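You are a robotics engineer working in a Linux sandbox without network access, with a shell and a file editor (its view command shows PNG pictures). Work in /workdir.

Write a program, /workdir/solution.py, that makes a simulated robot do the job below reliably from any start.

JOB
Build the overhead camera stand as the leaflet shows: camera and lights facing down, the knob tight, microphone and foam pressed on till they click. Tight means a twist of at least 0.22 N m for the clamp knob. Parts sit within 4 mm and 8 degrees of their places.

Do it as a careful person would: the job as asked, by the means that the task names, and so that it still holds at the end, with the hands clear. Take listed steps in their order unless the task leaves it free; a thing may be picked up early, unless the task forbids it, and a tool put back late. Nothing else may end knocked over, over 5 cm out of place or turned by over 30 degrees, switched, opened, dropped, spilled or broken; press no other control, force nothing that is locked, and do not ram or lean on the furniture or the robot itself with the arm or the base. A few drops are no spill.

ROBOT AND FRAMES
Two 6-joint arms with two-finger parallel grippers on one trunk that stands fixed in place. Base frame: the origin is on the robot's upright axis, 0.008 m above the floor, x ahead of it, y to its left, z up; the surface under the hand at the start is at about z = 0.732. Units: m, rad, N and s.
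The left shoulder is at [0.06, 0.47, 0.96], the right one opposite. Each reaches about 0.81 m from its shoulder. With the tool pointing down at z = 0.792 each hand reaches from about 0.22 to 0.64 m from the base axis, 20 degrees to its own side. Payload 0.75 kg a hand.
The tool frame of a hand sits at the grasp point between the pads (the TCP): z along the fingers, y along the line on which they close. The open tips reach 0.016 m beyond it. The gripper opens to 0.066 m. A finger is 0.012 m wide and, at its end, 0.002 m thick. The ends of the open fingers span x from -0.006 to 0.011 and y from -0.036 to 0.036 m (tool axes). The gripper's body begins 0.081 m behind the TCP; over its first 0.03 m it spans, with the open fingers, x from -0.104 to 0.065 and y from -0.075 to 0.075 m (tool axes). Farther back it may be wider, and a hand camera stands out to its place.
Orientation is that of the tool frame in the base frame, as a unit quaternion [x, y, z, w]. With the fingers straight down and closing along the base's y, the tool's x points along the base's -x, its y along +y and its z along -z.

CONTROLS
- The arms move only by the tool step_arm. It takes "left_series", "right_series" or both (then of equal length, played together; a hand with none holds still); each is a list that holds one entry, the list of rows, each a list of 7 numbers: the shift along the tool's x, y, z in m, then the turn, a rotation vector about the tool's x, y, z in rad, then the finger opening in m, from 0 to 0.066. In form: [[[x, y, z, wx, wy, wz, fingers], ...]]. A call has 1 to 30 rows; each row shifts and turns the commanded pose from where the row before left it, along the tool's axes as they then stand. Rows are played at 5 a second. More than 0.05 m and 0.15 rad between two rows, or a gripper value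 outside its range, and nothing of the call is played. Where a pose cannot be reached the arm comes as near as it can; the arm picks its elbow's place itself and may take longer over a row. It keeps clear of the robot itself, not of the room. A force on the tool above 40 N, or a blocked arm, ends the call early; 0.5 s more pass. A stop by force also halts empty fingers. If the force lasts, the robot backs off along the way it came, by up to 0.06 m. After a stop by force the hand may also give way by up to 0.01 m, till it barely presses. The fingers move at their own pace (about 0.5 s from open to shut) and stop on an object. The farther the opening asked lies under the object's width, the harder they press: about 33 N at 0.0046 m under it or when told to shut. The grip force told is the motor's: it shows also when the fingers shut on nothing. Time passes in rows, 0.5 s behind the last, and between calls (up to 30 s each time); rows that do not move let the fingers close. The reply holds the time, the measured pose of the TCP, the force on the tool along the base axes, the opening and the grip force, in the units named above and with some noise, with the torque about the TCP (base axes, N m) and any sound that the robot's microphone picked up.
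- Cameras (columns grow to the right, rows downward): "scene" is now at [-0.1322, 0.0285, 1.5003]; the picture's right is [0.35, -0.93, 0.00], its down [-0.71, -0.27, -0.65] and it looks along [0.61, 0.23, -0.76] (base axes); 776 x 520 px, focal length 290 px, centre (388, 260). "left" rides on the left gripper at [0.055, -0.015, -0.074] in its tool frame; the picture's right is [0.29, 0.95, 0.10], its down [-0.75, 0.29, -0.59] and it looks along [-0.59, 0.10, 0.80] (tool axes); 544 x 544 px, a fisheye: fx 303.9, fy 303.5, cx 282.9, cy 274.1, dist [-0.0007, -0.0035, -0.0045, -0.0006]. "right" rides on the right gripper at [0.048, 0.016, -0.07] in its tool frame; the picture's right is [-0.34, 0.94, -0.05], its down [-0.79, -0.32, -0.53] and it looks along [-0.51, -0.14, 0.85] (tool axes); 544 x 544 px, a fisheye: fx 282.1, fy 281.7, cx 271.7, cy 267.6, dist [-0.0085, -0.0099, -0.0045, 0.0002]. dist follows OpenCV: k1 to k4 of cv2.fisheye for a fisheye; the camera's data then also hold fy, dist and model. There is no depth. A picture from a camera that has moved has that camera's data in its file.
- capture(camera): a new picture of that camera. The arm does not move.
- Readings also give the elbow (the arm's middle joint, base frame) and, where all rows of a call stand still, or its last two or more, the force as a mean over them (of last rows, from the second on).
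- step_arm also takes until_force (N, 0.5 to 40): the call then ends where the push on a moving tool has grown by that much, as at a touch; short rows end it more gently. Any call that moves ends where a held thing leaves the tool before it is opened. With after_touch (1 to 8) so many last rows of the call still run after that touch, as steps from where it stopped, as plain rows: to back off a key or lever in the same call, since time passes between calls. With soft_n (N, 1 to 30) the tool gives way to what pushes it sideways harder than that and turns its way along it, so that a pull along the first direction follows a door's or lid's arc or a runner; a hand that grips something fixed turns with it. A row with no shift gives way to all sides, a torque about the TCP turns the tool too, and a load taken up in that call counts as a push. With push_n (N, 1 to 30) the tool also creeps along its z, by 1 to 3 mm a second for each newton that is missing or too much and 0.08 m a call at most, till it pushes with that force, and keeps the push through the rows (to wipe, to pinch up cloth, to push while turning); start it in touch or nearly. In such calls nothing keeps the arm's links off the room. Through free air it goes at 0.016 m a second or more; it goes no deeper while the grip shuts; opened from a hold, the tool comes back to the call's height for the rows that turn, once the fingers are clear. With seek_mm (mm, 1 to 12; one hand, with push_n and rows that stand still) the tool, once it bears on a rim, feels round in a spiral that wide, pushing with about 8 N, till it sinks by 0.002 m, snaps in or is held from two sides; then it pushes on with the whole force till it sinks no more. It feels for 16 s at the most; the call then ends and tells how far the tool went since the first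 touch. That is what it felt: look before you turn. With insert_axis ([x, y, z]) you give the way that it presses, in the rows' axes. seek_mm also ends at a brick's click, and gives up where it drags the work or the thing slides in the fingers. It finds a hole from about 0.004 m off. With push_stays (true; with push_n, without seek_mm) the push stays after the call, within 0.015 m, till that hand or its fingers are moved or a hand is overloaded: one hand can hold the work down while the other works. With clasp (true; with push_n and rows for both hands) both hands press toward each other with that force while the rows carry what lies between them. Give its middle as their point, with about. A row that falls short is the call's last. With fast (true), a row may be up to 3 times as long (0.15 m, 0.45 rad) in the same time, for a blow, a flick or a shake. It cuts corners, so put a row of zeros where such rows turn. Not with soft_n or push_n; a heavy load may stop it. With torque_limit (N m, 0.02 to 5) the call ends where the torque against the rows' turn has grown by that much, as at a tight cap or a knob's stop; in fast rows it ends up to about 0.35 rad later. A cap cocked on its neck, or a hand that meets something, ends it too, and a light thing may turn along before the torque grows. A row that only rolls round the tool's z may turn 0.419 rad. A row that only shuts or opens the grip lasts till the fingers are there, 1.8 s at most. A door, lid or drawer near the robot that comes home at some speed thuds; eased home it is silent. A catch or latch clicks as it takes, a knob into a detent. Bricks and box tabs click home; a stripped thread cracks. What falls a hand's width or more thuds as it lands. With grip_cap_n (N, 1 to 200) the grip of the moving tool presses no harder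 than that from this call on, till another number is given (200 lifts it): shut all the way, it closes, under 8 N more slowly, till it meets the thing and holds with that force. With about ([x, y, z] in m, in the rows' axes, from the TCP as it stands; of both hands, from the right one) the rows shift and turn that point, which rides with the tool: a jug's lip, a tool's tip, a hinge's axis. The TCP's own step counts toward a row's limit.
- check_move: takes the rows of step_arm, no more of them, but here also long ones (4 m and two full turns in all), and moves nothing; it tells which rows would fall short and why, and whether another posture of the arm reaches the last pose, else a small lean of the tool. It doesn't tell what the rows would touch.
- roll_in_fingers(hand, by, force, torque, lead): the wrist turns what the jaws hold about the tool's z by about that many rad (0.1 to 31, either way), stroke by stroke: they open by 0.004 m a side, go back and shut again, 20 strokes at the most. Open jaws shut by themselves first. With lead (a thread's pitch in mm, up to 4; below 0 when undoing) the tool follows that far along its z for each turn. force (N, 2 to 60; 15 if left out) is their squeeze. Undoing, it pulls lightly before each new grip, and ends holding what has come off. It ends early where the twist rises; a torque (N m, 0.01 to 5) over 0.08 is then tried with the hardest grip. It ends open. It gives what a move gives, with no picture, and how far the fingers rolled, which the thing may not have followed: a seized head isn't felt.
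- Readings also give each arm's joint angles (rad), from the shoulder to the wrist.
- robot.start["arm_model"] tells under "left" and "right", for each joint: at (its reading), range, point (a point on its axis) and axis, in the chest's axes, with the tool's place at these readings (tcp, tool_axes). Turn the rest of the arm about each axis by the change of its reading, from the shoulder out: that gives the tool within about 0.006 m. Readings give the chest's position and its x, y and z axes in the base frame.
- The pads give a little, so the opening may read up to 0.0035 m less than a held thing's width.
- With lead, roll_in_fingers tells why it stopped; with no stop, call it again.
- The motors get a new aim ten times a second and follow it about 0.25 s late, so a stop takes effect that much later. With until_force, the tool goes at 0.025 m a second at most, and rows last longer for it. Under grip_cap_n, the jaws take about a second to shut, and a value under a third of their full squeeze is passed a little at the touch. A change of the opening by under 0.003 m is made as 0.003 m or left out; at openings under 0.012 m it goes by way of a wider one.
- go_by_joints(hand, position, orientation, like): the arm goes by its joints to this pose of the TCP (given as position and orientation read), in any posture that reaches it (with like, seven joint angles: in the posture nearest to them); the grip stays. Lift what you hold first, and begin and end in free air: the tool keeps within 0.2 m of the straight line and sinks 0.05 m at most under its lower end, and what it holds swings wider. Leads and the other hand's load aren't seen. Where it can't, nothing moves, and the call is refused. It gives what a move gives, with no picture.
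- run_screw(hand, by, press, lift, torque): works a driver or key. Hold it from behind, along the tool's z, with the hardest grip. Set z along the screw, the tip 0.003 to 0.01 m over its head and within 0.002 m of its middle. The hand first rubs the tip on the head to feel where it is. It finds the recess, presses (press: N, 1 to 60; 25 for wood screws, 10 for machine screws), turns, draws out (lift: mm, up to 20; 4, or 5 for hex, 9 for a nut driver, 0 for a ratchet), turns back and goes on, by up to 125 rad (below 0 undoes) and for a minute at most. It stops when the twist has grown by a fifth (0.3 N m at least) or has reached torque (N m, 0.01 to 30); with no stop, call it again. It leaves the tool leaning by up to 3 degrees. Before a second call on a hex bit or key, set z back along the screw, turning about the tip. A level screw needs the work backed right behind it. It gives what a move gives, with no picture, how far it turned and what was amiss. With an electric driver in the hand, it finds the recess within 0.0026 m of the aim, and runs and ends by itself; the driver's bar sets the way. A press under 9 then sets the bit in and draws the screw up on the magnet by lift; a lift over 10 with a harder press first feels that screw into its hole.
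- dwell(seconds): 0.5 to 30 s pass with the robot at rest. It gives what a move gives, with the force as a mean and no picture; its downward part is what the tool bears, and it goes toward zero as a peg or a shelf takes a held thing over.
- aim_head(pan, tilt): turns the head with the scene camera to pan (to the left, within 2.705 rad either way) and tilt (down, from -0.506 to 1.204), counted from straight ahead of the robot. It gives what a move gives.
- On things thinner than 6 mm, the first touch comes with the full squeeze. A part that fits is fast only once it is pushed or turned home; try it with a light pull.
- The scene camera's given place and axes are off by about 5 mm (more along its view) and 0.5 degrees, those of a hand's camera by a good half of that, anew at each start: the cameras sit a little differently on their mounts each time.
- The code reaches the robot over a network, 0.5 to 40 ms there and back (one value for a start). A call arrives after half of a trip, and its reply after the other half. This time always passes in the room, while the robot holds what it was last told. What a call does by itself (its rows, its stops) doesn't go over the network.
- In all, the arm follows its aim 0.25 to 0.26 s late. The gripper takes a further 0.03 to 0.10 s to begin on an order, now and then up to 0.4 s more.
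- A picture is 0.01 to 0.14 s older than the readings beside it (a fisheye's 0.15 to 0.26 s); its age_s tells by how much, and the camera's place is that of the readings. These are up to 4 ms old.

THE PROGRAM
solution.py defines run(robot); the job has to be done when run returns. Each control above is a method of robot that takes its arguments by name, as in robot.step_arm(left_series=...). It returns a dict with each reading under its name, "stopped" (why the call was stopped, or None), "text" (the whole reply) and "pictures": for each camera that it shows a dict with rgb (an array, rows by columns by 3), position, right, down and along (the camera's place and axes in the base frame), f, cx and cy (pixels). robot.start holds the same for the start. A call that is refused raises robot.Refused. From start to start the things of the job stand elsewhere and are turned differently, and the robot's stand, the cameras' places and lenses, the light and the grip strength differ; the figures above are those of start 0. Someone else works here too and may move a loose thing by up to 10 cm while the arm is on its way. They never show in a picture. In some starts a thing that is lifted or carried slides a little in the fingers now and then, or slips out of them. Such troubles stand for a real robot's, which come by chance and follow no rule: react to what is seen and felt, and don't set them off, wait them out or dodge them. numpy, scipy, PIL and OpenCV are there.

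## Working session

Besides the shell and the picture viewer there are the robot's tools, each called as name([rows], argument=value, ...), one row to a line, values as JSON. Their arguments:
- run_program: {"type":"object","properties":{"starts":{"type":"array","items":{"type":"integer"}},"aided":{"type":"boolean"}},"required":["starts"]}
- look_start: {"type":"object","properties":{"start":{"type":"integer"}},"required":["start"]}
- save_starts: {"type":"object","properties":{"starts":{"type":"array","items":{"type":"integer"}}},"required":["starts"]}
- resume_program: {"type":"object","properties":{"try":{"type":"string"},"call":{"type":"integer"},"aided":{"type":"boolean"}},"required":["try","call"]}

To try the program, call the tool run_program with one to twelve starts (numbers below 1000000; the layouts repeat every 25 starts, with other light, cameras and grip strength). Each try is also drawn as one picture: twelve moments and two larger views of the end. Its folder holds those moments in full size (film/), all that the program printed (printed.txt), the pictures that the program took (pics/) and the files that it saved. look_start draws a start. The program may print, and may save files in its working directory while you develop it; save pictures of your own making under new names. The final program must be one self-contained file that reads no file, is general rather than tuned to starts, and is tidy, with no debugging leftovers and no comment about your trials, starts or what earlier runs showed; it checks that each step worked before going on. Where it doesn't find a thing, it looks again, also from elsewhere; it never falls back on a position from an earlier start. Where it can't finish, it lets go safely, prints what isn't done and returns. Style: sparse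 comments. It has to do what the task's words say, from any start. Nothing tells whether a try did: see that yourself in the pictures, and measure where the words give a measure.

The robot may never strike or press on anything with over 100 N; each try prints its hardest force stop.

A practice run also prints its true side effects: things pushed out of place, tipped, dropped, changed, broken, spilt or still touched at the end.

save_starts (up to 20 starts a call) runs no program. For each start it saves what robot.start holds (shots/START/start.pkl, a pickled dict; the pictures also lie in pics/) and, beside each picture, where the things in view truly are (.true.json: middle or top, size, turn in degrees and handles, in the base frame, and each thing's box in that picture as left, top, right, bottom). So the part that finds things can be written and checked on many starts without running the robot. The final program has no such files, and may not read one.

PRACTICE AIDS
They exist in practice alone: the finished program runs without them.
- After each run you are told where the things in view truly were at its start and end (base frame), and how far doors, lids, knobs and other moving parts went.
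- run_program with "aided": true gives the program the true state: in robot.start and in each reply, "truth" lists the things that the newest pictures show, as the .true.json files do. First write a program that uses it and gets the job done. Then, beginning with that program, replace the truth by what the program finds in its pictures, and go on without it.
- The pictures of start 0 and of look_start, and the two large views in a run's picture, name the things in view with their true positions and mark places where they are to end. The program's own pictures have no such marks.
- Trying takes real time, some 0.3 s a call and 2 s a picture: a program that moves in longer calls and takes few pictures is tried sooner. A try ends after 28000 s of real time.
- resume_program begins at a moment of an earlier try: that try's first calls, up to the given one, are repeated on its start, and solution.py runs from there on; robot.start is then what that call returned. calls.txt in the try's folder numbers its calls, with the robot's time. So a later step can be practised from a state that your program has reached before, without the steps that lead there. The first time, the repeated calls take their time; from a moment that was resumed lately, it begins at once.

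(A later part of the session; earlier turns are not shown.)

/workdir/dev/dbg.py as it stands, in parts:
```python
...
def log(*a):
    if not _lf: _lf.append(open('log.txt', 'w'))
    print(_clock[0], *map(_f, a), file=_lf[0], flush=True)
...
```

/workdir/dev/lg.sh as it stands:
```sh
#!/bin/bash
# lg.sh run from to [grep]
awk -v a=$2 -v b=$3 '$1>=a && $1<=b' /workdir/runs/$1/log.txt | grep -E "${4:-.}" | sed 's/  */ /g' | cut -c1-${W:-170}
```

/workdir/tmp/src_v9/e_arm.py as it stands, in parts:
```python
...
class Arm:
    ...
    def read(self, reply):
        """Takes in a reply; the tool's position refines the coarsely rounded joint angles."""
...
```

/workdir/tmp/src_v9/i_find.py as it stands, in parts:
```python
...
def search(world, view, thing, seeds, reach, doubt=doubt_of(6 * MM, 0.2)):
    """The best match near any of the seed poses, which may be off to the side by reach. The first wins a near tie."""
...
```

View /workdir/tmp/a.png

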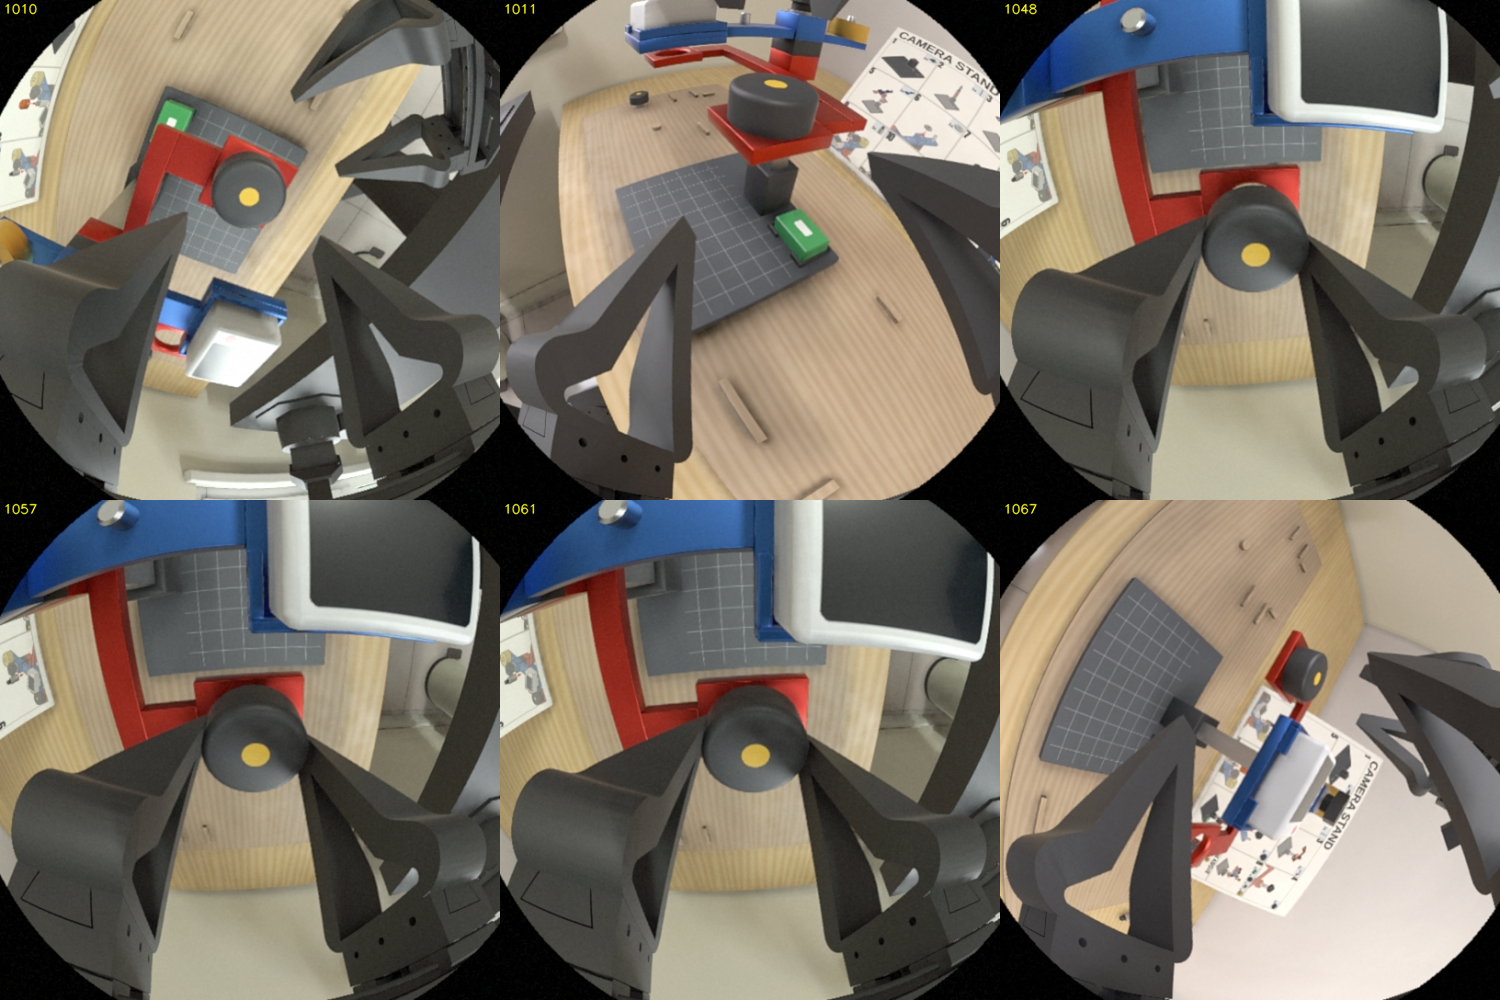

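```bash
cd /workdir && cat > dev/an69.py <<'E'
import glob,re,sys,numpy as np
for f in sorted(glob.glob('/workdir/runs/03[1-9]*/log.txt')):
    L=[re.sub(' +',' ',l) for l in open(f).read().split('\n')];cur=None;F=[];ev='';sc='';tw=''
    for l in L:
        m=re.search(r'===== (.*?) t ',l)
        if m: cur=m.group(1)
        if 'prepared: scale' in l: sc=l.split('scale')[1].split()[0]
        if ' twists ' in l: tw=re.findall(r'(\d+)\)',l)[-1]
        if cur=='second light':
            if re.search(r' [lr] h ',l): F.append(float(re.findall(r'\[(.*?)\]',l)[1].split()[2]))
            if ' over ' in l and not ev: F=[];ev=' '
            if 'EVENT' in l: ev+=l.split('EVENT')[1]
    if F: n=f.split('/')[3];print(n[:3],n[9:],'L%d'%(int(n[9:])%25),sc,'tw',tw,'F %.1f'%max(F),ev,end=' | ')
E
python3 dev/an69.py; echo; W=170 dev/lg.sh 036_start143 1040 1067 "camera|yoke|boom|weight"
```

```text
031 77 L2 0.9636 tw 53 F 10.7   | 031 78 L3 0.9588 tw 53 F 7.1   | 031 79 L4 0.9778 tw 45 F 4.9   | 031 82 L7 0.9537 tw 48 F 4.2   | 031 86 L11 0.9928 tw 44 F 9.3   | 031 89 L14 0.9766 tw 49 F 4.4   | 031 90 L15 0.9929 tw 54 F 8.6   | 031 91 L16 0.9618 tw 44 F 9.7   | 031 92 L17 0.9575 tw 41 F 3.9   | 031 93 L18 0.9635 tw 47 F 4.6   | 031 98 L23 0.9859 tw 40 F 10.2   | 031 99 L24 0.9647 tw 48 F 4.4   | 032 100 L0 0.9737 tw 41 F 8.8   | 032 101 L1 0.9453 tw 40 F 7.9   | 032 105 L5 0.9276 tw 45 F 3.6   | 032 106 L6 0.9411 tw 55 F 9.0   | 032 108 L8 0.991 tw 40 F 4.4   | 032 110 L10 0.9481 tw 44 F 4.2   | 032 113 L13 0.9896 tw 47 F 5.5  None stopped in row 28 (left hand): the arm was blocked; the commanded pose is now the measured one None stopped in row 28 (left hand): the arm was blocked; the commanded pose is now the measured one | 032 120 L20 0.9846 tw 57 F 4.1   | 032 122 L22 0.9688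 tw 46 F 5.2   | 034 106 L6 0.9415 tw 48 F 8.3   | 035 103 L3 0.9583 tw 44 F 9.4   | 035 107 L7 0.9519 tw 44 F 10.1   | 035 109 L9 0.9407 tw 40 F 2.0   | 035 113 L13 0.9896 tw 49 F 4.6   | 035 119 L19 0.9533 tw 52 F 8.5   | 035 124 L24 0.9665 tw 49 F 6.0   | 035 89 L14 0.9771 tw 42 F 5.7   | 035 93 L18 0.9644 tw 48 F 8.1   thud, thud, thud None | 035 97 L22 0.9681 tw 53 F 4.6   | 036 125 L0 0.9717 tw 47 F 8.4   | 036 126 L1 0.9444 tw 45 F 7.2   | 036 127 L2 0.9612 tw 45 F 7.2   | 036 129 L4 0.9759 tw 42 F 4.7   | 036 130 L5 0.9266 tw 40 F 7.4   | 036 133 L8 0.9888 tw 51 F 6.2   | 036 135 L10 0.9511 tw 40 F 5.9   | 036 137 L12 0.9658 tw 40 F 3.9   | 036 143 L18 0.9624 tw 44 F 5.8   thud None thud, thud None | 036 145 L20 0.9845 tw 41 F 11.0   | 036 148 L23 0.9851 tw 43 F 3.7   | 
1043 see 710 l yoke track ok 0.78 n126 s0 [-0.3 -0.1 0.0 0.1 -0.7 -2.3]
1043 see 712 l boom track ok 0.56 n89 s1 [0.3 -0.3 0.2 0.3 0.9 -0.8]
1043 see 713 l camera track ok 0.83 n88 s3 [-0.3 -0.2 0.5 1.6 1.5 26.3]
1050 see 717 l yoke track ok 0.82 n105 s0 [-0.1 0.2 0.0 -1.7 -1.9 0.4]
1050 see 719 l boom track ok 0.57 n71 s1 [0.1 0.0 -0.1 1.0 1.4 0.0]
1050 see 720 l camera track ok 0.82 n76 s0 [-0.2 -0.0 0.3 -2.0 -1.1 -0.8]
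1051 see 723 r yoke track ok 0.62 n163 s3 [0.3 -0.6 0.3 3.7 -0.3 0.6]
1051 see 724 r boom track ok 0.56 n126 s2 [-0.1 0.1 -0.1 0.0 0.3 -3.4]
1051 see 728 r weight track ok 0.53 n30 s0 [-0.1 -0.1 -0.2 -0.5 -2.9 0.1]
1051 see 729 r camera track ok 0.57 n225 s4 [-0.2 0.3 0.2 4.3 10.0 -1.9]
1057 see 734 l yoke track ok 0.85 n104 s4 [-0.3 -0.0 0.2 -0.5 -0.9 3.2]
1057 see 736 l boom track ok 0.55 n57 s1 [-0.1 0.1 -0.0 -0.7 1.3 1.8]
1057 see 737 l camera track ok 0.71 n66 s2 [0.1 0.1 0.1 -3.3 -1.1 3.8]
1061 see 741 l yoke track ok 0.68 n105 s11 [-0.5 -0.2 0.2 -0.5 -1.7 -0.3]
1061 see 742 l boom track BAD 0.34 n55 s1 [-0.1 -0.0 -0.0 -0.2 0.4 -0.2]
1061 see 743 l camera track BAD 0.10 n68 s0 [-0.1 -0.0 0.1 -0.9 -0.3 -1.0]
1066 see 746 l yoke track ok 0.76 n134 s4 [-1.1 0.2 -0.0 -0.5 -7.6 1.1]
1066 see 748 l boom track ok 0.46 n125 s3 [-0.2 0.1 -0.4 1.9 0.5 2.8]
1066 see 751 l camera track ok 0.85 n108 s30 [-1.3 0.0 0.7 -5.1 -9.0 -18.4]
1067 see 755 r yoke track ok 0.64 n140 s1 [0.2 -0.3 0.4 -4.8 -0.9 3.1]
1067 see 756 r boom track ok 0.57 n144 s2 [-0.3 -0.1 0.0 3.6 -3.9 -13.0]
1067 see 760 r weight track ok 0.66 n22 s1 [0.1 -0.2 0.3 -1.0 1.7 -0.5]
1067 see 761 r camera track ok 0.56 n225 s6 [0.4 0.3 0.1 6.2 10.1 1.4]
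```

```bash
cd /workdir && cat dev/main.py; cat mk.sh; cat dev/replay.py; W=200 dev/lg.sh 036_start146 736 790 | grep -v "track ok\|board"
```

```text
_run = run
def run(robot):
    r = Recorder(robot)
    if robot.start['time_s'] > 1:
        import json
        b = restore(json.load(open('/workdir/tmp/resume.json'))['ck'], r)
        b.prepare = lambda: None
        class Again:
            def __new__(c, robot): globals()['Builder'] = type(b); return b
        _ck = log_checkpoint
        def prepare(): del b.prepare
        b.prepare = prepare; globals()['Builder'] = Again
    _run(r); log('===== END t %.0f cpu %.0f' % (_clock[1], time.process_time()))
#!/bin/bash
cd /workdir; cat src/[a-z]_*.py dev/dbg.py "$@" > solution.py; python3 -m py_compile solution.py
import os
os.environ['OPENBLAS_NUM_THREADS']='1'
import sys,pickle,glob,cv2,numpy as np,traceback
def load(d):
    out=[];f=open(d+'/rec.pkl','rb')
    while 1:
        try: out.append(pickle.load(f))
        except Exception: return out
class End(BaseException): pass
class Replay:
    class Refused(Exception): pass
    def __init__(s,d,stop=1e9,dirs=None):
        s.d=d;s.rec=load(d);s.i=0;s.stop=stop;s.pics={c:[f for x in dirs or [d] for f in sorted(glob.glob(x+'/pics/*_%s.png'%c),key=lambda f:int(os.path.basename(f).split('_')[0]))] for c in('left','right','scene')};s.start=s._next('start')
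    def _next(s,name):
        if s.i>=min(len(s.rec),s.stop) or s.rec[s.i][0]!=name: raise End('call %d %s'%(s.i,name))
        _,k,r=s.rec[s.i];s.i+=1
        if isinstance(r,str): raise s.Refused(r)
        return dict(r,pictures={c:dict(p,rgb=cv2.imread(s.pics[c].pop(0))[...,::-1].copy()) for c,p in r['pictures'].items()})
    def __getattr__(s,name): return lambda **k:s._next(name)
def replay(name,code=None,stop=1e9):
    d=sorted(glob.glob('/workdir/runs/'+name))[-1];os.makedirs('/workdir/runs/replay',exist_ok=True);os.chdir('/workdir/runs/replay')
    f=code or d+'/solution.py';G={};exec(compile(open(f).read(),f,'exec'),G);F={}
    try: G['run'](Replay(d,stop))
    except BaseException as e:
        print(repr(e))
        for fr,_ in traceback.walk_tb(e.__traceback__): F[fr.f_code.co_name]=fr.f_locals
    return G,F
736 misfit battery 0.6 0.7 3.5
736 misfit battery 0.6 0.7 3.5
736 ===== weight t 1136 cpu 97
743 see 457 l weight recognise foot 2 ok 0.68 n125 s0 [-0.4 -0.3 -0.6 -38.2 22.9 -0.2]
747 see 461 l weight dispute 0.01 ok 0.69 n124 s0 [-0.3 0.6 1.3 3.1 -7.5 -0.5]
747 misfit weight 224.1 -198.9 12.9
747 plan weight ((left [0.272 0.127 0.761] lean 5 w 36 7) (left [0.496 0.088 0.961] lean 15 w 36 0.9))
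748 TROUBLE no free way for the left arm
750 ===== weight t 1170 cpu 108
755 see 464 l weight recognise foot 1 ok 0.72 n120 s0 [0.2 -0.3 -0.4 16.9 -3.8 0.0]
759 see 468 l weight dispute 0.00 ok 0.71 n124 s0 [-0.3 0.6 1.1 -1.3 -0.7 0.3]
759 misfit weight 223.7 -199.3 13.6
759 plan weight ((left [0.276 0.126 0.744] lean 35 w 36 7.2) (left [0.496 0.087 0.944] lean 37 w 36 1.5))
773 TROUBLE the fingers don't get round the weight
776 ===== weight t 1209 cpu 116
781 see 473 l weight recognise foot 0 ok 0.87 n119 s0 [-2.0 0.7 -3.8 -19.9 237.7 204.8]
785 see 476 l weight dispute 0.00 ok 0.68 n121 s0 [0.4 -0.1 -1.2 2.5 -0.9 -2.6]
785 misfit weight 226.4 -205.1 0.4
785 plan weight ((left [0.273 0.127 0.738] lean 1 w 36 5.6) (left [0.554 0.177 0.746] lean 0 w 36 0) (left [0.554 0.177 0.746] lean 15 w 36 0.2) (left [0.496 0.087 0.944] lean 15 w 36 0.6))
786 TROUBLE no free way for the left arm
788 ===== weight t 1240 cpu 133
```

```bash
cd /workdir && ls && wc -l src/*.py && ls runs | tail -30
```

```text
__pycache__
dev
mk.sh
pics
runs
shots
solution.py
src
start0
tmp
   120 src/a_geom.py
   142 src/b_shape.py
   245 src/c_parts.py
   190 src/d_view.py
   221 src/e_arm.py
   256 src/f_world.py
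   172 src/g_space.py
   147 src/h_plan.py
   341 src/i_find.py
   546 src/j_build.py
  2380 total
032_start113
032_start119
032_start120
032_start121
032_start122
034_start106
035_start103
035_start107
035_start109
035_start113
035_start119
035_start120
035_start121
035_start124
035_start89
035_start93
035_start97
036_start125
036_start126
036_start127
036_start129
036_start130
036_start133
036_start135
036_start137
036_start143
036_start145
036_start146
036_start148
replay
```

```bash
cd /workdir && cat src/j_build.py
```

```text
# ---------------------------------------------------------------- handling parts

TILTS = (-24, -16, -8, 8, 16, 24)


def spread_out(points, costs, count, apart):
    """The indices of the cheapest points that lie this far apart."""
    for _ in range(count):
        if np.isfinite(costs[i := costs.argmin()]):
            costs = np.where(norm(points - points[i], axis=1) < apart, np.inf, costs)
            yield i


class Handler(Scout):
    """Plans the grasps for a part, picks it up, keeps an eye on it and puts it down."""

    def misfit(self, thing, spin=np.eye(4)):
        """How far a part is beside its seat, above it and turned against it."""
        seat, T = self.seat(thing) @ spin, thing.pose
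        D = inv(seat) @ T @ inv(thing.nearest(seat)) @ seat
        return norm(D[:2, 3]), D[2, 3], norm(rotvec(D[:3, :3])) if thing.kind.keyed else angle(D[:3, 2], Z)

    def engaged(self, thing):
        """How far the part has to rise to be clear of its seat."""
        aside, above, _ = self.misfit(thing)
        return max(0, thing.kind.heights[0] * self.world.scale - above) if aside < 0.015 and above > -0.01 else 0

    def goals(self, thing):
        """The places at which a part may be let go: in its seat, or with one edge in it if it then tips home."""
        (rise, _, drop), seat, points = thing.kind.heights * self.world.scale, self.seat(thing), thing.shape.points
        places = [Place(thing, seat @ S, rise, drop) for S in spins(24)[:4 if thing.kind.sides == 6 else 1]]
        for tilt in TILTS if thing.kind.tips else ():
            R = rot(tilt * DEG * X)
            T = seat @ turned(np.eye(4), R, points[(points @ R[2]).argmin()])
            places.append(Place(thing, T, rise, rise * abs(tilt) / 45, 2 + abs(tilt) / 10))
        return places

    def stops(self, thing, rests):
        """Free places on the base and the board where a part can be put down and gripped anew."""
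        space, places = Space(self.world, self.arms[0], [thing], alone=True), []
        on_base = np.array([(x, y, 12) for x in (-60, 0, 60) for y in (-75, -120)]) * self.world.scale * MM
        on_board = [(x, y, 0) for x in np.arange(-0.3, 0.31, 0.02) for y in np.linspace(-0.115, 0.115, 11)]
        spots = np.vstack([apply(self.base.pose, on_base), apply(self.board.pose, on_board)])
        spots = spots[space.clearance(spots[:, None] + 0.025 * Z, 0) > 0.022]
        costs = 3.1 - 12 * sum(space.clearance(spots[:, None] + height * Z, 0) for height in (0.06, 0.15, 0.22))
        costs += 4 * norm(spots[:, :2] - [0.4, 0], axis=1) + ramp(apply(inv(self.board.pose), spots)[:, 1], -0.03, -0.13)
        out_of_reach = np.max([norm((spots - arm.shoulder[:3, 3])[:, :2], axis=1) - 0.6 for arm in self.arms], 0).clip(0)
        corners = load_balls(thing, np.eye(4))[:, :3]
        for R in rests:
            count = 1 if abs(R[2, 2]) > 0.99 and not thing.kind.sides else 9
            for T in thing.around(np.zeros(3), spins(count)[:, :3, :3] @ R):
                T = moved(T, spots - apply(T, thing.shape.points)[:, 2].min() * Z)
                outline = apply(T, corners[::1 + len(corners) // 60])
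                outline[..., 2] = spots[:, 2:] + 0.012
                free = np.where(space.clearance(outline, 0) > 0.0105, costs, np.inf)
                chosen = {*spread_out(spots, free, *((4, 0.12) if count > 1 else (30, 0.055))),
                          *spread_out(spots, free + 40 * out_of_reach, 3, 0.055)}
                places += [Place(thing, T[i], cost=costs[i]) for i in chosen]
        return places

    def plan(self, thing):
        """The stances that bring a part from where it is to its seat, if there are any."""
        def uprightness(R):
            return (R @ thing.twins[:, :3, :3])[:, 2, 2].max()

        rests, stops = sorted(thing.rests, key=lambda R: -round(uprightness(R), 1)), []
        rests = rests[:1] + [R for R in rests[1:] if uprightness(R) > -0.5 and uprightness(thing.pose[:3, :3]) < 0.8]
        for rough, enough in ((False, 12), (False, 30), (True, np.inf)):
            planner = Planner(self.world, thing, self.goals(thing), stops, self.engaged(thing), rough)
            if planner.solve() < enough:
                break
            stops = stops or self.stops(thing, rests)
        log("plan", thing.name, [(s.arm.name, s.T[:3, 3], "lean %.0f" % (angle((s.T @ s.grasp.T)[:3, 2], -Z) / DEG), "w %.0f" % (s.grasp.width / MM), round(float(s.cost), 1)) for s in planner.stances])
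        return planner.stances

    def examine(self, thing):
        """Makes sure from close by how a loose part lies, and looks for it again if it is gone."""
        distance = 0.14 + 0.7 * thing.shape.radius
        for count, (elevation, side) in enumerate(((65, 0.7), (45, -0.7), (75, -0.7), (50, 0.7))):
            if not self.find([thing]):
                break
            view = self.look(thing.middle, distance, elevation=elevation * DEG)
            self.scan(view, thing)
            if self.recognise(view, thing, thing.middle, 0.025, [thing.pose], 0.47):
                bearing = heading(thing.middle - view.pose[:3, 3]) + side
                view = self.look(thing.middle, distance, elevation=(110 - elevation) * DEG, bearing=bearing)
                self.scan(view, thing)
                if self.track(view, thing) is not False and (count == 3 or not self.disputed(view, thing)):
                    return True
            self.world.forget(thing)
            self.scan(view)
        return False

    def approach(self, stance, T):
        self.park(self.other(stance.arm))
        self.go(stance.arm, stance.arm.joints(T, stance.q), spread=False)

    def grip(self, thing, stance):
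        world, arm, grasp = self.world, stance.arm, stance.grasp

        def aim(back):
            return thing.pose @ thing.twins[stance.twin] @ grasp.T @ pose(p=-back * Z)

        thing.tried.append(grasp.T)
        thing.clicked = False
        arm.set_fingers(stance.opening)
        self.approach(stance, aim(2.2 * stance.hover))
        seen = []
        for back in (stance.hover, 0):
            world.loosen(thing, doubt_of(1.5 * MM, 0.015))
            seen.append(self.track(world.capture(arm), thing))
            if seen[-1] is False and not any(seen):
                raise Trouble(f"the {thing.name} isn't where it was")
            arm.glide(aim(back))
        if not any(arm.settle(aim(0), PINCH, 0.7 * k * MM, k * MM, 0.015 * k, 4) for k in (1, 2.5)):
            raise Trouble(f"the fingers don't get round the {thing.name}")
        log_arm(arm, "at part", arm.error(aim(0), PINCH) * 1000)
        if self.engaged(thing):
            arm.set_fingers(0, force=5)
        arm.set_fingers(0)
        log_arm(arm, "closed", grasp.width * 1000)
        if not (0.3 if thing.kind.soft or not grasp.firm else 0.78) * grasp.width < arm.width < grasp.width + 3 * MM:
            raise Trouble(f"the fingers didn't close well on the {thing.name}")
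        thing.trail.append(np.r_[thing.middle[:2], world.table_height + 0.02])
        world.put(thing, thing.pose, doubt_of(1.5 * MM, 0.03), arm)
        arm.grasp = grasp

    def lift(self, thing, height):
        arm, engaged = thing.parent, self.engaged(thing)
        arm.glide(moved(arm.pose, (engaged + height) * (self.seat(thing)[:3, 2] if engaged else Z)), free=not engaged)
        self.check_hold(thing)

    def check_hold(self, thing):
        """Sights a part in the fingers, where it may have slid or turned, and returns the view."""
        world, arm = self.world, thing.parent
        if arm.width < 2 * MM:
            raise Trouble(f"the {thing.name} slipped out")
        view = world.capture(arm)
        world.loosen(thing, doubt_of(0.6 * MM, 0.015), apply(inv(thing.local), PINCH))
        swings = np.r_[0, np.linspace(-1.6, 1.6, 16)]
        self.track(view, thing, [turned(thing.pose, rot(a * arm.pose[:3, 1]), arm.pinch) for a in swings])
        closing = thing.local[1, :3]
        square = unit(closing.round() if thing.kind.keyed else closing * [1, 1, 0])
        if arm.grasp.firm and angle(square, closing) < 0.2:
            information = np.pad(np.eye(3) - np.outer(closing, closing), (3, 0)) / 0.02 ** 2
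            world.pin(thing, np.r_[0, 0, 0, np.cross(square, closing)], information)
        return view

    def lower(self, thing, aim, goal, stride, force=5):
        """Lowers a held part step by step to the goal, or till it bears on something, and returns its height."""
        arm, wanted = thing.parent, np.inf
        while (height := -arm.error(aim(0), thing.local[:3, 3])[2]) > goal and not thing.clicked:
            if height > wanted and (arm.force[2] > force or height - wanted > (1.5 + force) * MM):
                break
            wanted = wanted - 2.5 * MM if height > wanted + 3 * MM else min(wanted - 2 * MM, max(height - stride, goal - MM))
            arm.glide(aim(wanted), 0.03, free=False)
            log_arm(arm, "h %.1f" % (wanted / MM), arm.error(aim(wanted), thing.local[:3, 3]) * 1000)
        return height

    def release(self, thing, stance, T, parent=None):
        arm = stance.arm
        arm.relax()
        self.world.put(thing, T, doubt_of(1.5 * MM, 0.025), parent)
        arm.set_fingers(stance.opening)
        arm.glide(arm.pose @ pose(p=-2.2 * stance.hover * Z))

    def set_down(self, thing, stance):
        def aim(height):
            return moved(stance.T, height * Z) @ inv(thing.local)

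        self.approach(stance, aim(stance.hover))
        self.scan(self.check_hold(thing))
        self.keep_to(stance, aim(stance.hover))
        self.lower(thing, aim, -1.5 * MM, 8 * MM, 3.5)
        self.release(thing, stance, thing.pose)

    def keep_to(self, stance, T):
        """Goes to an aim that was corrected by sight, unless it has changed too much for the plan to hold."""
        error = stance.arm.error(T, PINCH)
        if norm(error[:3]) > 0.03 or norm(error[3:]) > 0.15:
            raise Trouble(f"the {stance.arm.held.name} or its place has shifted")
        stance.arm.glide(T)

    def put_aside(self, thing):
        """Puts a held part down wherever it can be done."""
        thing.parent.grasp.firm = True
        for rests in (thing.rests, [(DOWN @ thing.local)[:3, :3]]):
            planner = Planner(self.world, thing, self.stops(thing, rests))
            if planner.solve() < np.inf:
                return self.set_down(thing, planner.stances[0])
        raise Trouble(f"there is no room to put the {thing.name} down")

    def recover(self):
        """Brings the hands into free air after a mishap, and finds out what they still hold."""
        for arm in self.arms:
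            thing, arm.intent = arm.held, []
            with contextlib.suppress(Trouble):
                arm.resync()
                if thing:
                    aside, above, _ = self.misfit(thing)
                    rise, mouth, _ = thing.kind.heights
                    if aside < 0.015 and -0.01 < above < (mouth - 4 * MM if arm.width > 2 * MM else rise + 0.02):
                        self.world.put(thing, thing.pose, doubt_of(2 * MM, 0.03), self.carrier(thing))
                    elif arm.width <= 2 * MM:
                        self.world.forget(thing)
                if not arm.held and not arm.opening:
                    arm.set_fingers(arm.width + 0.01)
                cramped = Space(self.world, arm).around_arm(arm.q) < 8 * MM
                if arm.held:
                    self.lift(thing, 0.012 * cramped)
                elif cramped:
                    arm.glide(arm.pose @ pose(p=-0.025 * Z))


# ---------------------------------------------------------------- building

LOOSE = ["battery", "weight", "camera", "first light", "second light"]
STEPS = [["post"], ["yoke"], ["spacer"], ["boom"], ["washer"], ["knob"], LOOSE, ["microphone"], ["foam"]]
PROBES = np.vstack([np.zeros((3, 3)), 0.7 * spins(6)[[0, 2, 4, 1, 3, 5], :3, 0], 1.4 * spins(12)[1::2, :3, 0]]) * MM
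THREAD = 1.25 * MM / (2 * np.pi)
TIGHT = 0.4


class Insertion:
    """Sights a held part over its seat with both hands' cameras, feels it in, lets go and checks it."""

    def __init__(self, builder, thing, stance):
        self.builder, self.world, self.thing, self.stance, self.arm = builder, builder.world, thing, stance, stance.arm
        self.rise, self.drop, self.mouth = stance.place.rise, stance.place.drop, thing.kind.heights[1] * self.world.scale
        self.spin, self.aside, self.cameras = inv(builder.seat(thing)) @ stance.place.T, np.zeros(3), [self.arm]
        self.world.put(thing, thing.pose @ inv(thing.twins[stance.twin]), doubt_of(MM, 0.02), self.arm)

    def aim(self, height):
        return self.builder.seat(self.thing) @ pose(p=self.aside + height * Z) @ self.spin @ inv(self.thing.local)

    def lower(self, goal, stride, force):
        return self.builder.lower(self.thing, self.aim, goal, stride, force)

    def watch(self):
        """Brings the other hand's camera to see the seat from a new side."""
        arm, other, last = self.arm, self.builder.other(self.arm), self.cameras[-1]
        point = apply(self.builder.seat(self.thing), self.mouth * Z)
        arm.intent = [arm.joints(T, arm.q) for T in (self.aim(self.rise / 2), self.aim(0), self.aim(0) @ pose(p=-0.045 * Z))]
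        with contextlib.suppress(Trouble):
            self.builder.position(other, point, 0.13, elevation=25 * DEG, across=unit(point - last.eye(last.q)[:3, 3]))
            self.cameras = [arm, other]
        arm.intent = []

    def sight(self, needed=True):
        builder, thing = self.builder, self.thing
        builder.unsettle()
        seen = builder.sight_stand(builder.check_hold(thing))
        for view in map(self.world.capture, self.cameras[1:]):
            seen += builder.sight_stand(view)
            builder.track(view, thing)
        if True not in seen and (needed or False in seen):
            builder.find_stand()
            raise Trouble("the stand isn't where it was")

    def sunk_below(self, height):
        self.builder.sight_stand(self.builder.check_hold(self.thing))
        aside, above, askew = self.builder.misfit(self.thing, self.spin)
        log("   entered %.1f %.1f %.1f" % (aside / MM, above / MM, askew / DEG))
        return above < height and aside < 3 * MM and askew < 5 * DEG

    def enter(self, level):
        """Probes round the aim till the part sinks past a level at which it may catch."""
        thing, arm, rim = self.thing, self.arm, level
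        stiff = thing.kind.clicks or thing is self.builder.knob
        for count, self.aside in enumerate(PROBES):
            self.builder.keep_to(self.stance, self.aim(rim + 4 * MM))
            if count % 3 == 2:
                self.watch()
            self.sight()
            self.builder.keep_to(self.stance, self.aim(rim + 2.5 * MM))
            arm.settle(self.aim(rim + 2 * MM), thing.local[:3, 3], (0.35 if level == self.mouth else 1) * MM, 1.5 * MM, 0.01)
            log_arm(arm, "over %.1f" % (rim / MM), self.aside * 1000, arm.error(self.aim(rim + 2 * MM), thing.local[:3, 3]) * 1000)
            height = self.lower(rim - 2.7 * MM, 4 * MM, 8 if stiff else 5)
            if thing.clicked or height < rim - 1.9 * MM and self.sunk_below(rim - 1.7 * MM):
                if level > self.mouth:
                    return
                self.lower(self.drop + 2 * MM, 12 * MM, 7)
                self.lower(self.drop - 0.7 * MM, 3 * MM, 3.5)
                if stiff or self.sunk_below(max(0.6 * level, level - 0.01, self.drop + MM)):
                    return
            rim = np.clip(height, rim, level + 1.5 * MM)
            arm.glide(moved(arm.pose, 6 * MM * Z), free=False)
        raise Trouble(f"the {thing.name} doesn't go in")

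    def carry_out(self):
        builder, thing, stance = self.builder, self.thing, self.stance
        builder.approach(stance, self.aim(self.rise + stance.hover))
        self.sight(needed=False)
        for height in (stance.hover, 8 * MM):
            builder.keep_to(stance, self.aim(self.rise + height))
        self.watch()
        for level in sorted({self.rise, self.mouth}, reverse=True):
            self.enter(level)
        if thing.kind.clicks:
            builder.press(thing, 3 * MM)
        rest = builder.misfit(thing)[1] if thing is builder.knob else 0
        T = builder.seat(thing) @ moved(turn(2, heading(self.spin[:3, 0])), rest * Z)
        builder.release(thing, stance, T, builder.carrier(thing))
        builder.inspect(thing, self.cameras)


class Builder(Handler):
    def __init__(self, robot):
        super().__init__(robot)
        self.knob, self.done = self.things["knob"], []

    def unsettle(self):
        """Allows for what a touch may have done to the stand."""
        self.world.loosen(self.base, doubt_of([MM, MM, 0], [0, 0, 0.008]))
        for thing in self.stand()[1:]:
            self.world.loosen(thing, doubt_of(0.15 * MM, [0.003, 0.003, 0.012]), np.zeros(3))
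            change = gap(thing.pose, thing.nearest(self.seat(thing)))
            if thing.name in self.done and norm(change[:3]) < 3 * MM:
                self.world.pin(thing, change, doubt_of(1 / (0.6 * MM), 0))

    def sight_stand(self, view, leave_out=None):
        return [self.track(view, thing) for thing in self.stand() if thing is not leave_out]

    def find_stand(self):
        for distance in (0.26, 0.36):
            view = self.look(self.base.middle, distance, elevation=45 * DEG)
            if self.recognise(view, self.base, self.base.middle, 0.11, [self.base.pose], 0.5) or self.spot_base(view):
                return

    def seated(self, thing):
        aside, above, askew = self.misfit(thing)
        log("  misfit", thing.name, "%.1f %.1f %.1f" % (aside / MM, above / MM, askew / DEG))
        return aside < 3 * MM and -4 * MM < above < (11.5 if thing is self.knob else 2.4) * MM and askew < 6 * DEG

    def placed(self, thing):
        return thing in self.stand() and self.seated(thing)

    def inspect(self, thing, cameras=()):
        """Looks at a part from two sides, and tells whether it sits in its place."""
        def views():
            yield from map(self.world.capture, cameras)
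            for arm, elevation in zip(self.arms * 2, (35, 35, 65, 65)):
                with contextlib.suppress(Trouble):
                    yield self.look(thing.middle, 0.14 + 0.5 * thing.shape.radius, [arm], elevation=elevation * DEG)

        heights, seen = np.arange(0, thing.kind.heights[0] + 0.01, 0.012), []
        for view in views():
            self.unsettle()
            self.sight_stand(view, thing)
            seen.append(self.track(view, thing, [thing.pose, *moved(self.seat(thing), heights[:, None] * Z)]))
            if seen.count(True) > 1 and self.seated(thing):
                return True
        if True not in seen and (False in seen or thing.name not in self.done):
            self.world.forget(thing)
        return self.placed(thing)

    def locate(self, thing):
        """Looks for a part on the table, and then at its seat."""
        if self.examine(thing) and not self.seated(thing):
            return
        self.world.put(thing, thing.pose if thing.known else self.seat(thing), doubt_of(2 * MM, 0.03), self.carrier(thing))
        self.inspect(thing)

    def press(self, thing, slide):
        """Presses a held part home, harder and harder till it clicks."""
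        arm = thing.parent
        for force in range(6, 40, 4):
            if not thing.clicked and arm.force[2] < 31:
                arm.push(thing.middle, -force * self.seat(thing)[:3, 2])
                log_arm(arm, "press %d" % force, np.array(self.misfit(thing)) * 1000)
                aside, above, _ = self.misfit(thing)
                if not thing.clicked and (aside > 6 * MM or above < -slide):
                    raise Trouble(f"the {thing.name} gives way without a click")

    def advance(self, thing):
        """Takes a part one move nearer to its seat."""
        if thing.parent not in self.arms:
            stances, unpressed = self.plan(thing), self.placed(thing)
            if not stances:
                raise Trouble("no grasp brings it to its place")
            self.grip(thing, stances[0])
            if unpressed:
                self.press(thing, 8 * MM)
                self.release(thing, stances[0], thing.pose, self.carrier(thing))
                return self.inspect(thing)
            self.lift(thing, stances[0].hover)
            log("   in hand vs plan", gap(inv(thing.twins[stances[0].twin] @ stances[0].grasp.T), thing.local) * 1000)
        stances = self.plan(thing)
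        if not stances:
            self.put_aside(thing)
        elif len(stances) > 1:
            self.set_down(thing, stances[0])
        else:
            Insertion(self, thing, stances[0]).carry_out()

    def mount(self, thing):
        """Brings a part to its seat, and starts over from wherever a mishap leaves it."""
        reason, patience, retries = "it didn't stay in its place", 14, 0
        while not (self.placed(thing) and thing.clicked >= thing.kind.clicks):
            if patience <= 0:
                raise Trouble(f"the {thing.name} isn't mounted: {reason}")
            patience -= 1
            log_checkpoint(self, thing.name)
            retries = retries + 1 if thing.parent in self.arms else 0
            try:
                if retries == 2:
                    self.put_aside(thing)
                if not (thing.known and thing.parent):
                    self.locate(thing)
                if thing.known:
                    self.advance(thing)
                else:
                    reason, patience = "it can't be found", patience - 6
            except Trouble as trouble:
                reason = str(trouble)
                log("TROUBLE", reason)
                thing.tried += 2 * thing.tried[-1:]
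                self.recover()
                if thing in self.stand():
                    self.inspect(thing)

    def plan_strokes(self):
        """The arm, grasp and headings with which the knob turns the farthest in one go."""
        best, centre = (0, None), pose(p=self.knob.pose[:3, 3])
        for arm, lean in itertools.product(self.arms, np.arange(-60, 61, 10) * DEG):
            grasp = pose(p=14 * MM * self.world.scale * Z) @ turn(1, lean) @ DOWN @ pose(p=-PINCH)
            yaws = np.arange(6.3, -6.3, -0.1)
            tools = centre @ turn(2, yaws) @ grasp
            q = arm.postures(moved(tools, 0.012 * Z))[:, 0]
            good = (strain(q) < 4) & (Space(self.world, arm, [self.knob], alone=True).around_hand(tools, WIDEST) > 3 * MM)
            good[1:] &= abs(np.diff(q, axis=0)).max(1) < 0.25
            for run in np.split(np.arange(len(yaws)), np.flatnonzero(~good)):
                if len(run) > 5 and (worth := len(run) / (1 + 0.4 * strain(q[run[1:]]).mean() + abs(lean))) > best[0]:
                    best = worth, (arm, grasp, yaws[run[1:]], q[run[1:]])
        if not best[0]:
            raise Trouble("no hand can turn the knob")
        log("strokes", best[1][0].name, angle(best[1][1][:3, 2], -Z) / DEG, len(best[1][2]))
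        return best[1]

    def stroke(self, arm, grasp, yaws, twists):
        """Grips the knob, turns it through the headings and tells whether it has come tight."""
        world, knob, post = self.world, self.knob, self.carrier(self.knob)

        def aim(yaw, height=0.0):
            return pose(swing(Z, post.pose[:3, 2]), knob.pose[:3, 3] + height * Z) @ turn(2, yaw) @ grasp

        view = world.capture(arm)
        self.unsettle()
        self.sight_stand(view, knob)
        if not self.track(view, knob, knob.pose @ spins(24)[:4]) or not self.seated(knob):
            raise Trouble("the knob isn't where it was")
        arm.glide(aim(yaws[0]))
        arm.settle(aim(yaws[0]), PINCH, 0.7 * MM, 1.5 * MM, 0.015, 3)
        arm.set_fingers(0)
        log_arm(arm, "knob", arm.error(aim(yaws[0]), PINCH) * 1000)
        if not 0.024 < arm.width < 0.037:
            raise Trouble("the fingers didn't close well on the knob")
        at, rises = 0, [0]
        while at < len(yaws) - 1 and not (tight := rises[-1] > TIGHT or min(rises[-5:]) > 0.7 * TIGHT):
            at = min(at + (1 if rises[-1] > 0.15 else 4), len(yaws) - 1)
            arm.glide(aim(yaws[at], (yaws[at] - yaws[0]) * THREAD - 2 * MM), 0.06, free=False)
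            twists.append((arm.torque + np.cross(arm.pose[:3, 3] - knob.middle, arm.force))[2])
            rises.append(twists[-1] - np.median(twists))
        log("   twists", np.median(twists), (np.array(rises) * 100).astype(int).tolist(), "F", arm.force * 1.0)
        arm.relax()
        arm.set_fingers(WIDEST)
        swept = yaws[at] - yaws[0]
        world.put(knob, knob.pose @ moved(turn(2, swept), swept * THREAD * Z), doubt_of(0.6 * MM, [0.01, 0.01, 0.1]), post)
        arm.glide(aim(yaws[at], 0.012))
        if not tight:
            arm.travel(arm.postures(aim(yaws[at::-1], 0.012))[::-1][::5][::-1, 0])
        return tight

    def tighten(self):
        reason, twists = "it keeps turning", [0.07] * 5
        for _ in range(4):
            log_checkpoint(self, "tighten")
            try:
                arm, grasp, yaws, q = self.plan_strokes()
                self.park(self.other(arm))
                arm.set_fingers(WIDEST)
                self.go(arm, q[0])
                for _ in range(int(62 / np.ptp(yaws)) + 1):
                    if self.stroke(arm, grasp, yaws, twists):
                        if self.inspect(self.knob, [arm]) and self.misfit(self.knob)[1] < 3 * MM:
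                            return
                        raise Trouble("it sticks before it is down")
            except Trouble as trouble:
                reason = str(trouble)
                log("TROUBLE", reason)
                self.recover()
                if not (self.knob.known and self.inspect(self.knob)):
                    self.mount(self.knob)
        raise Trouble(f"the knob isn't tight: {reason}")

    def review(self):
        """Looks over the parts that merely lie in their seats, and marks those as undone that have left them."""
        self.park(*self.arms)
        for arm in self.arms:
            with contextlib.suppress(Trouble):
                self.position(arm, self.things["yoke"].middle, 0.22, elevation=35 * DEG)
        for thing in map(self.things.get, LOOSE):
            self.inspect(thing, self.arms)
            if not thing.known or (np.abs(self.misfit(thing)) > [5 * MM, 4 * MM, 8 * DEG]).any():
                self.done.remove(thing.name)

    def build(self):
        """Takes the leaflet's steps in their order."""
        sought = self.parts
        for steps in (STEPS[:-2], STEPS):
            for _ in range(3):
                pending = [self.things[name] for step in steps for name in step if name not in self.done]
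                for thing in pending:
                    self.find(sought)
                    sought = [part for part in sought if part.known]
                    self.mount(thing)
                    if thing is self.knob:
                        self.tighten()
                    self.done.append(thing.name)
                if pending:
                    self.review()
            if len(self.done) < sum(map(len, steps)):
                raise Trouble("parts keep leaving their seats")

    def withdraw(self):
        for arm in self.arms * 2:
            try:
                if arm.held:
                    self.put_aside(arm.held)
                self.park(arm)
            except Trouble:
                self.recover()


def run(robot):
    builder = Builder(robot)
    try:
        builder.prepare()
        builder.build()
    except Trouble as trouble:
        print(f"Stopped: {trouble}.")
    builder.withdraw()
    left = [name for step in STEPS for name in step if name not in builder.done]
    print("Not done: " + ", ".join(left) + "." if left else "The stand is built.")
```

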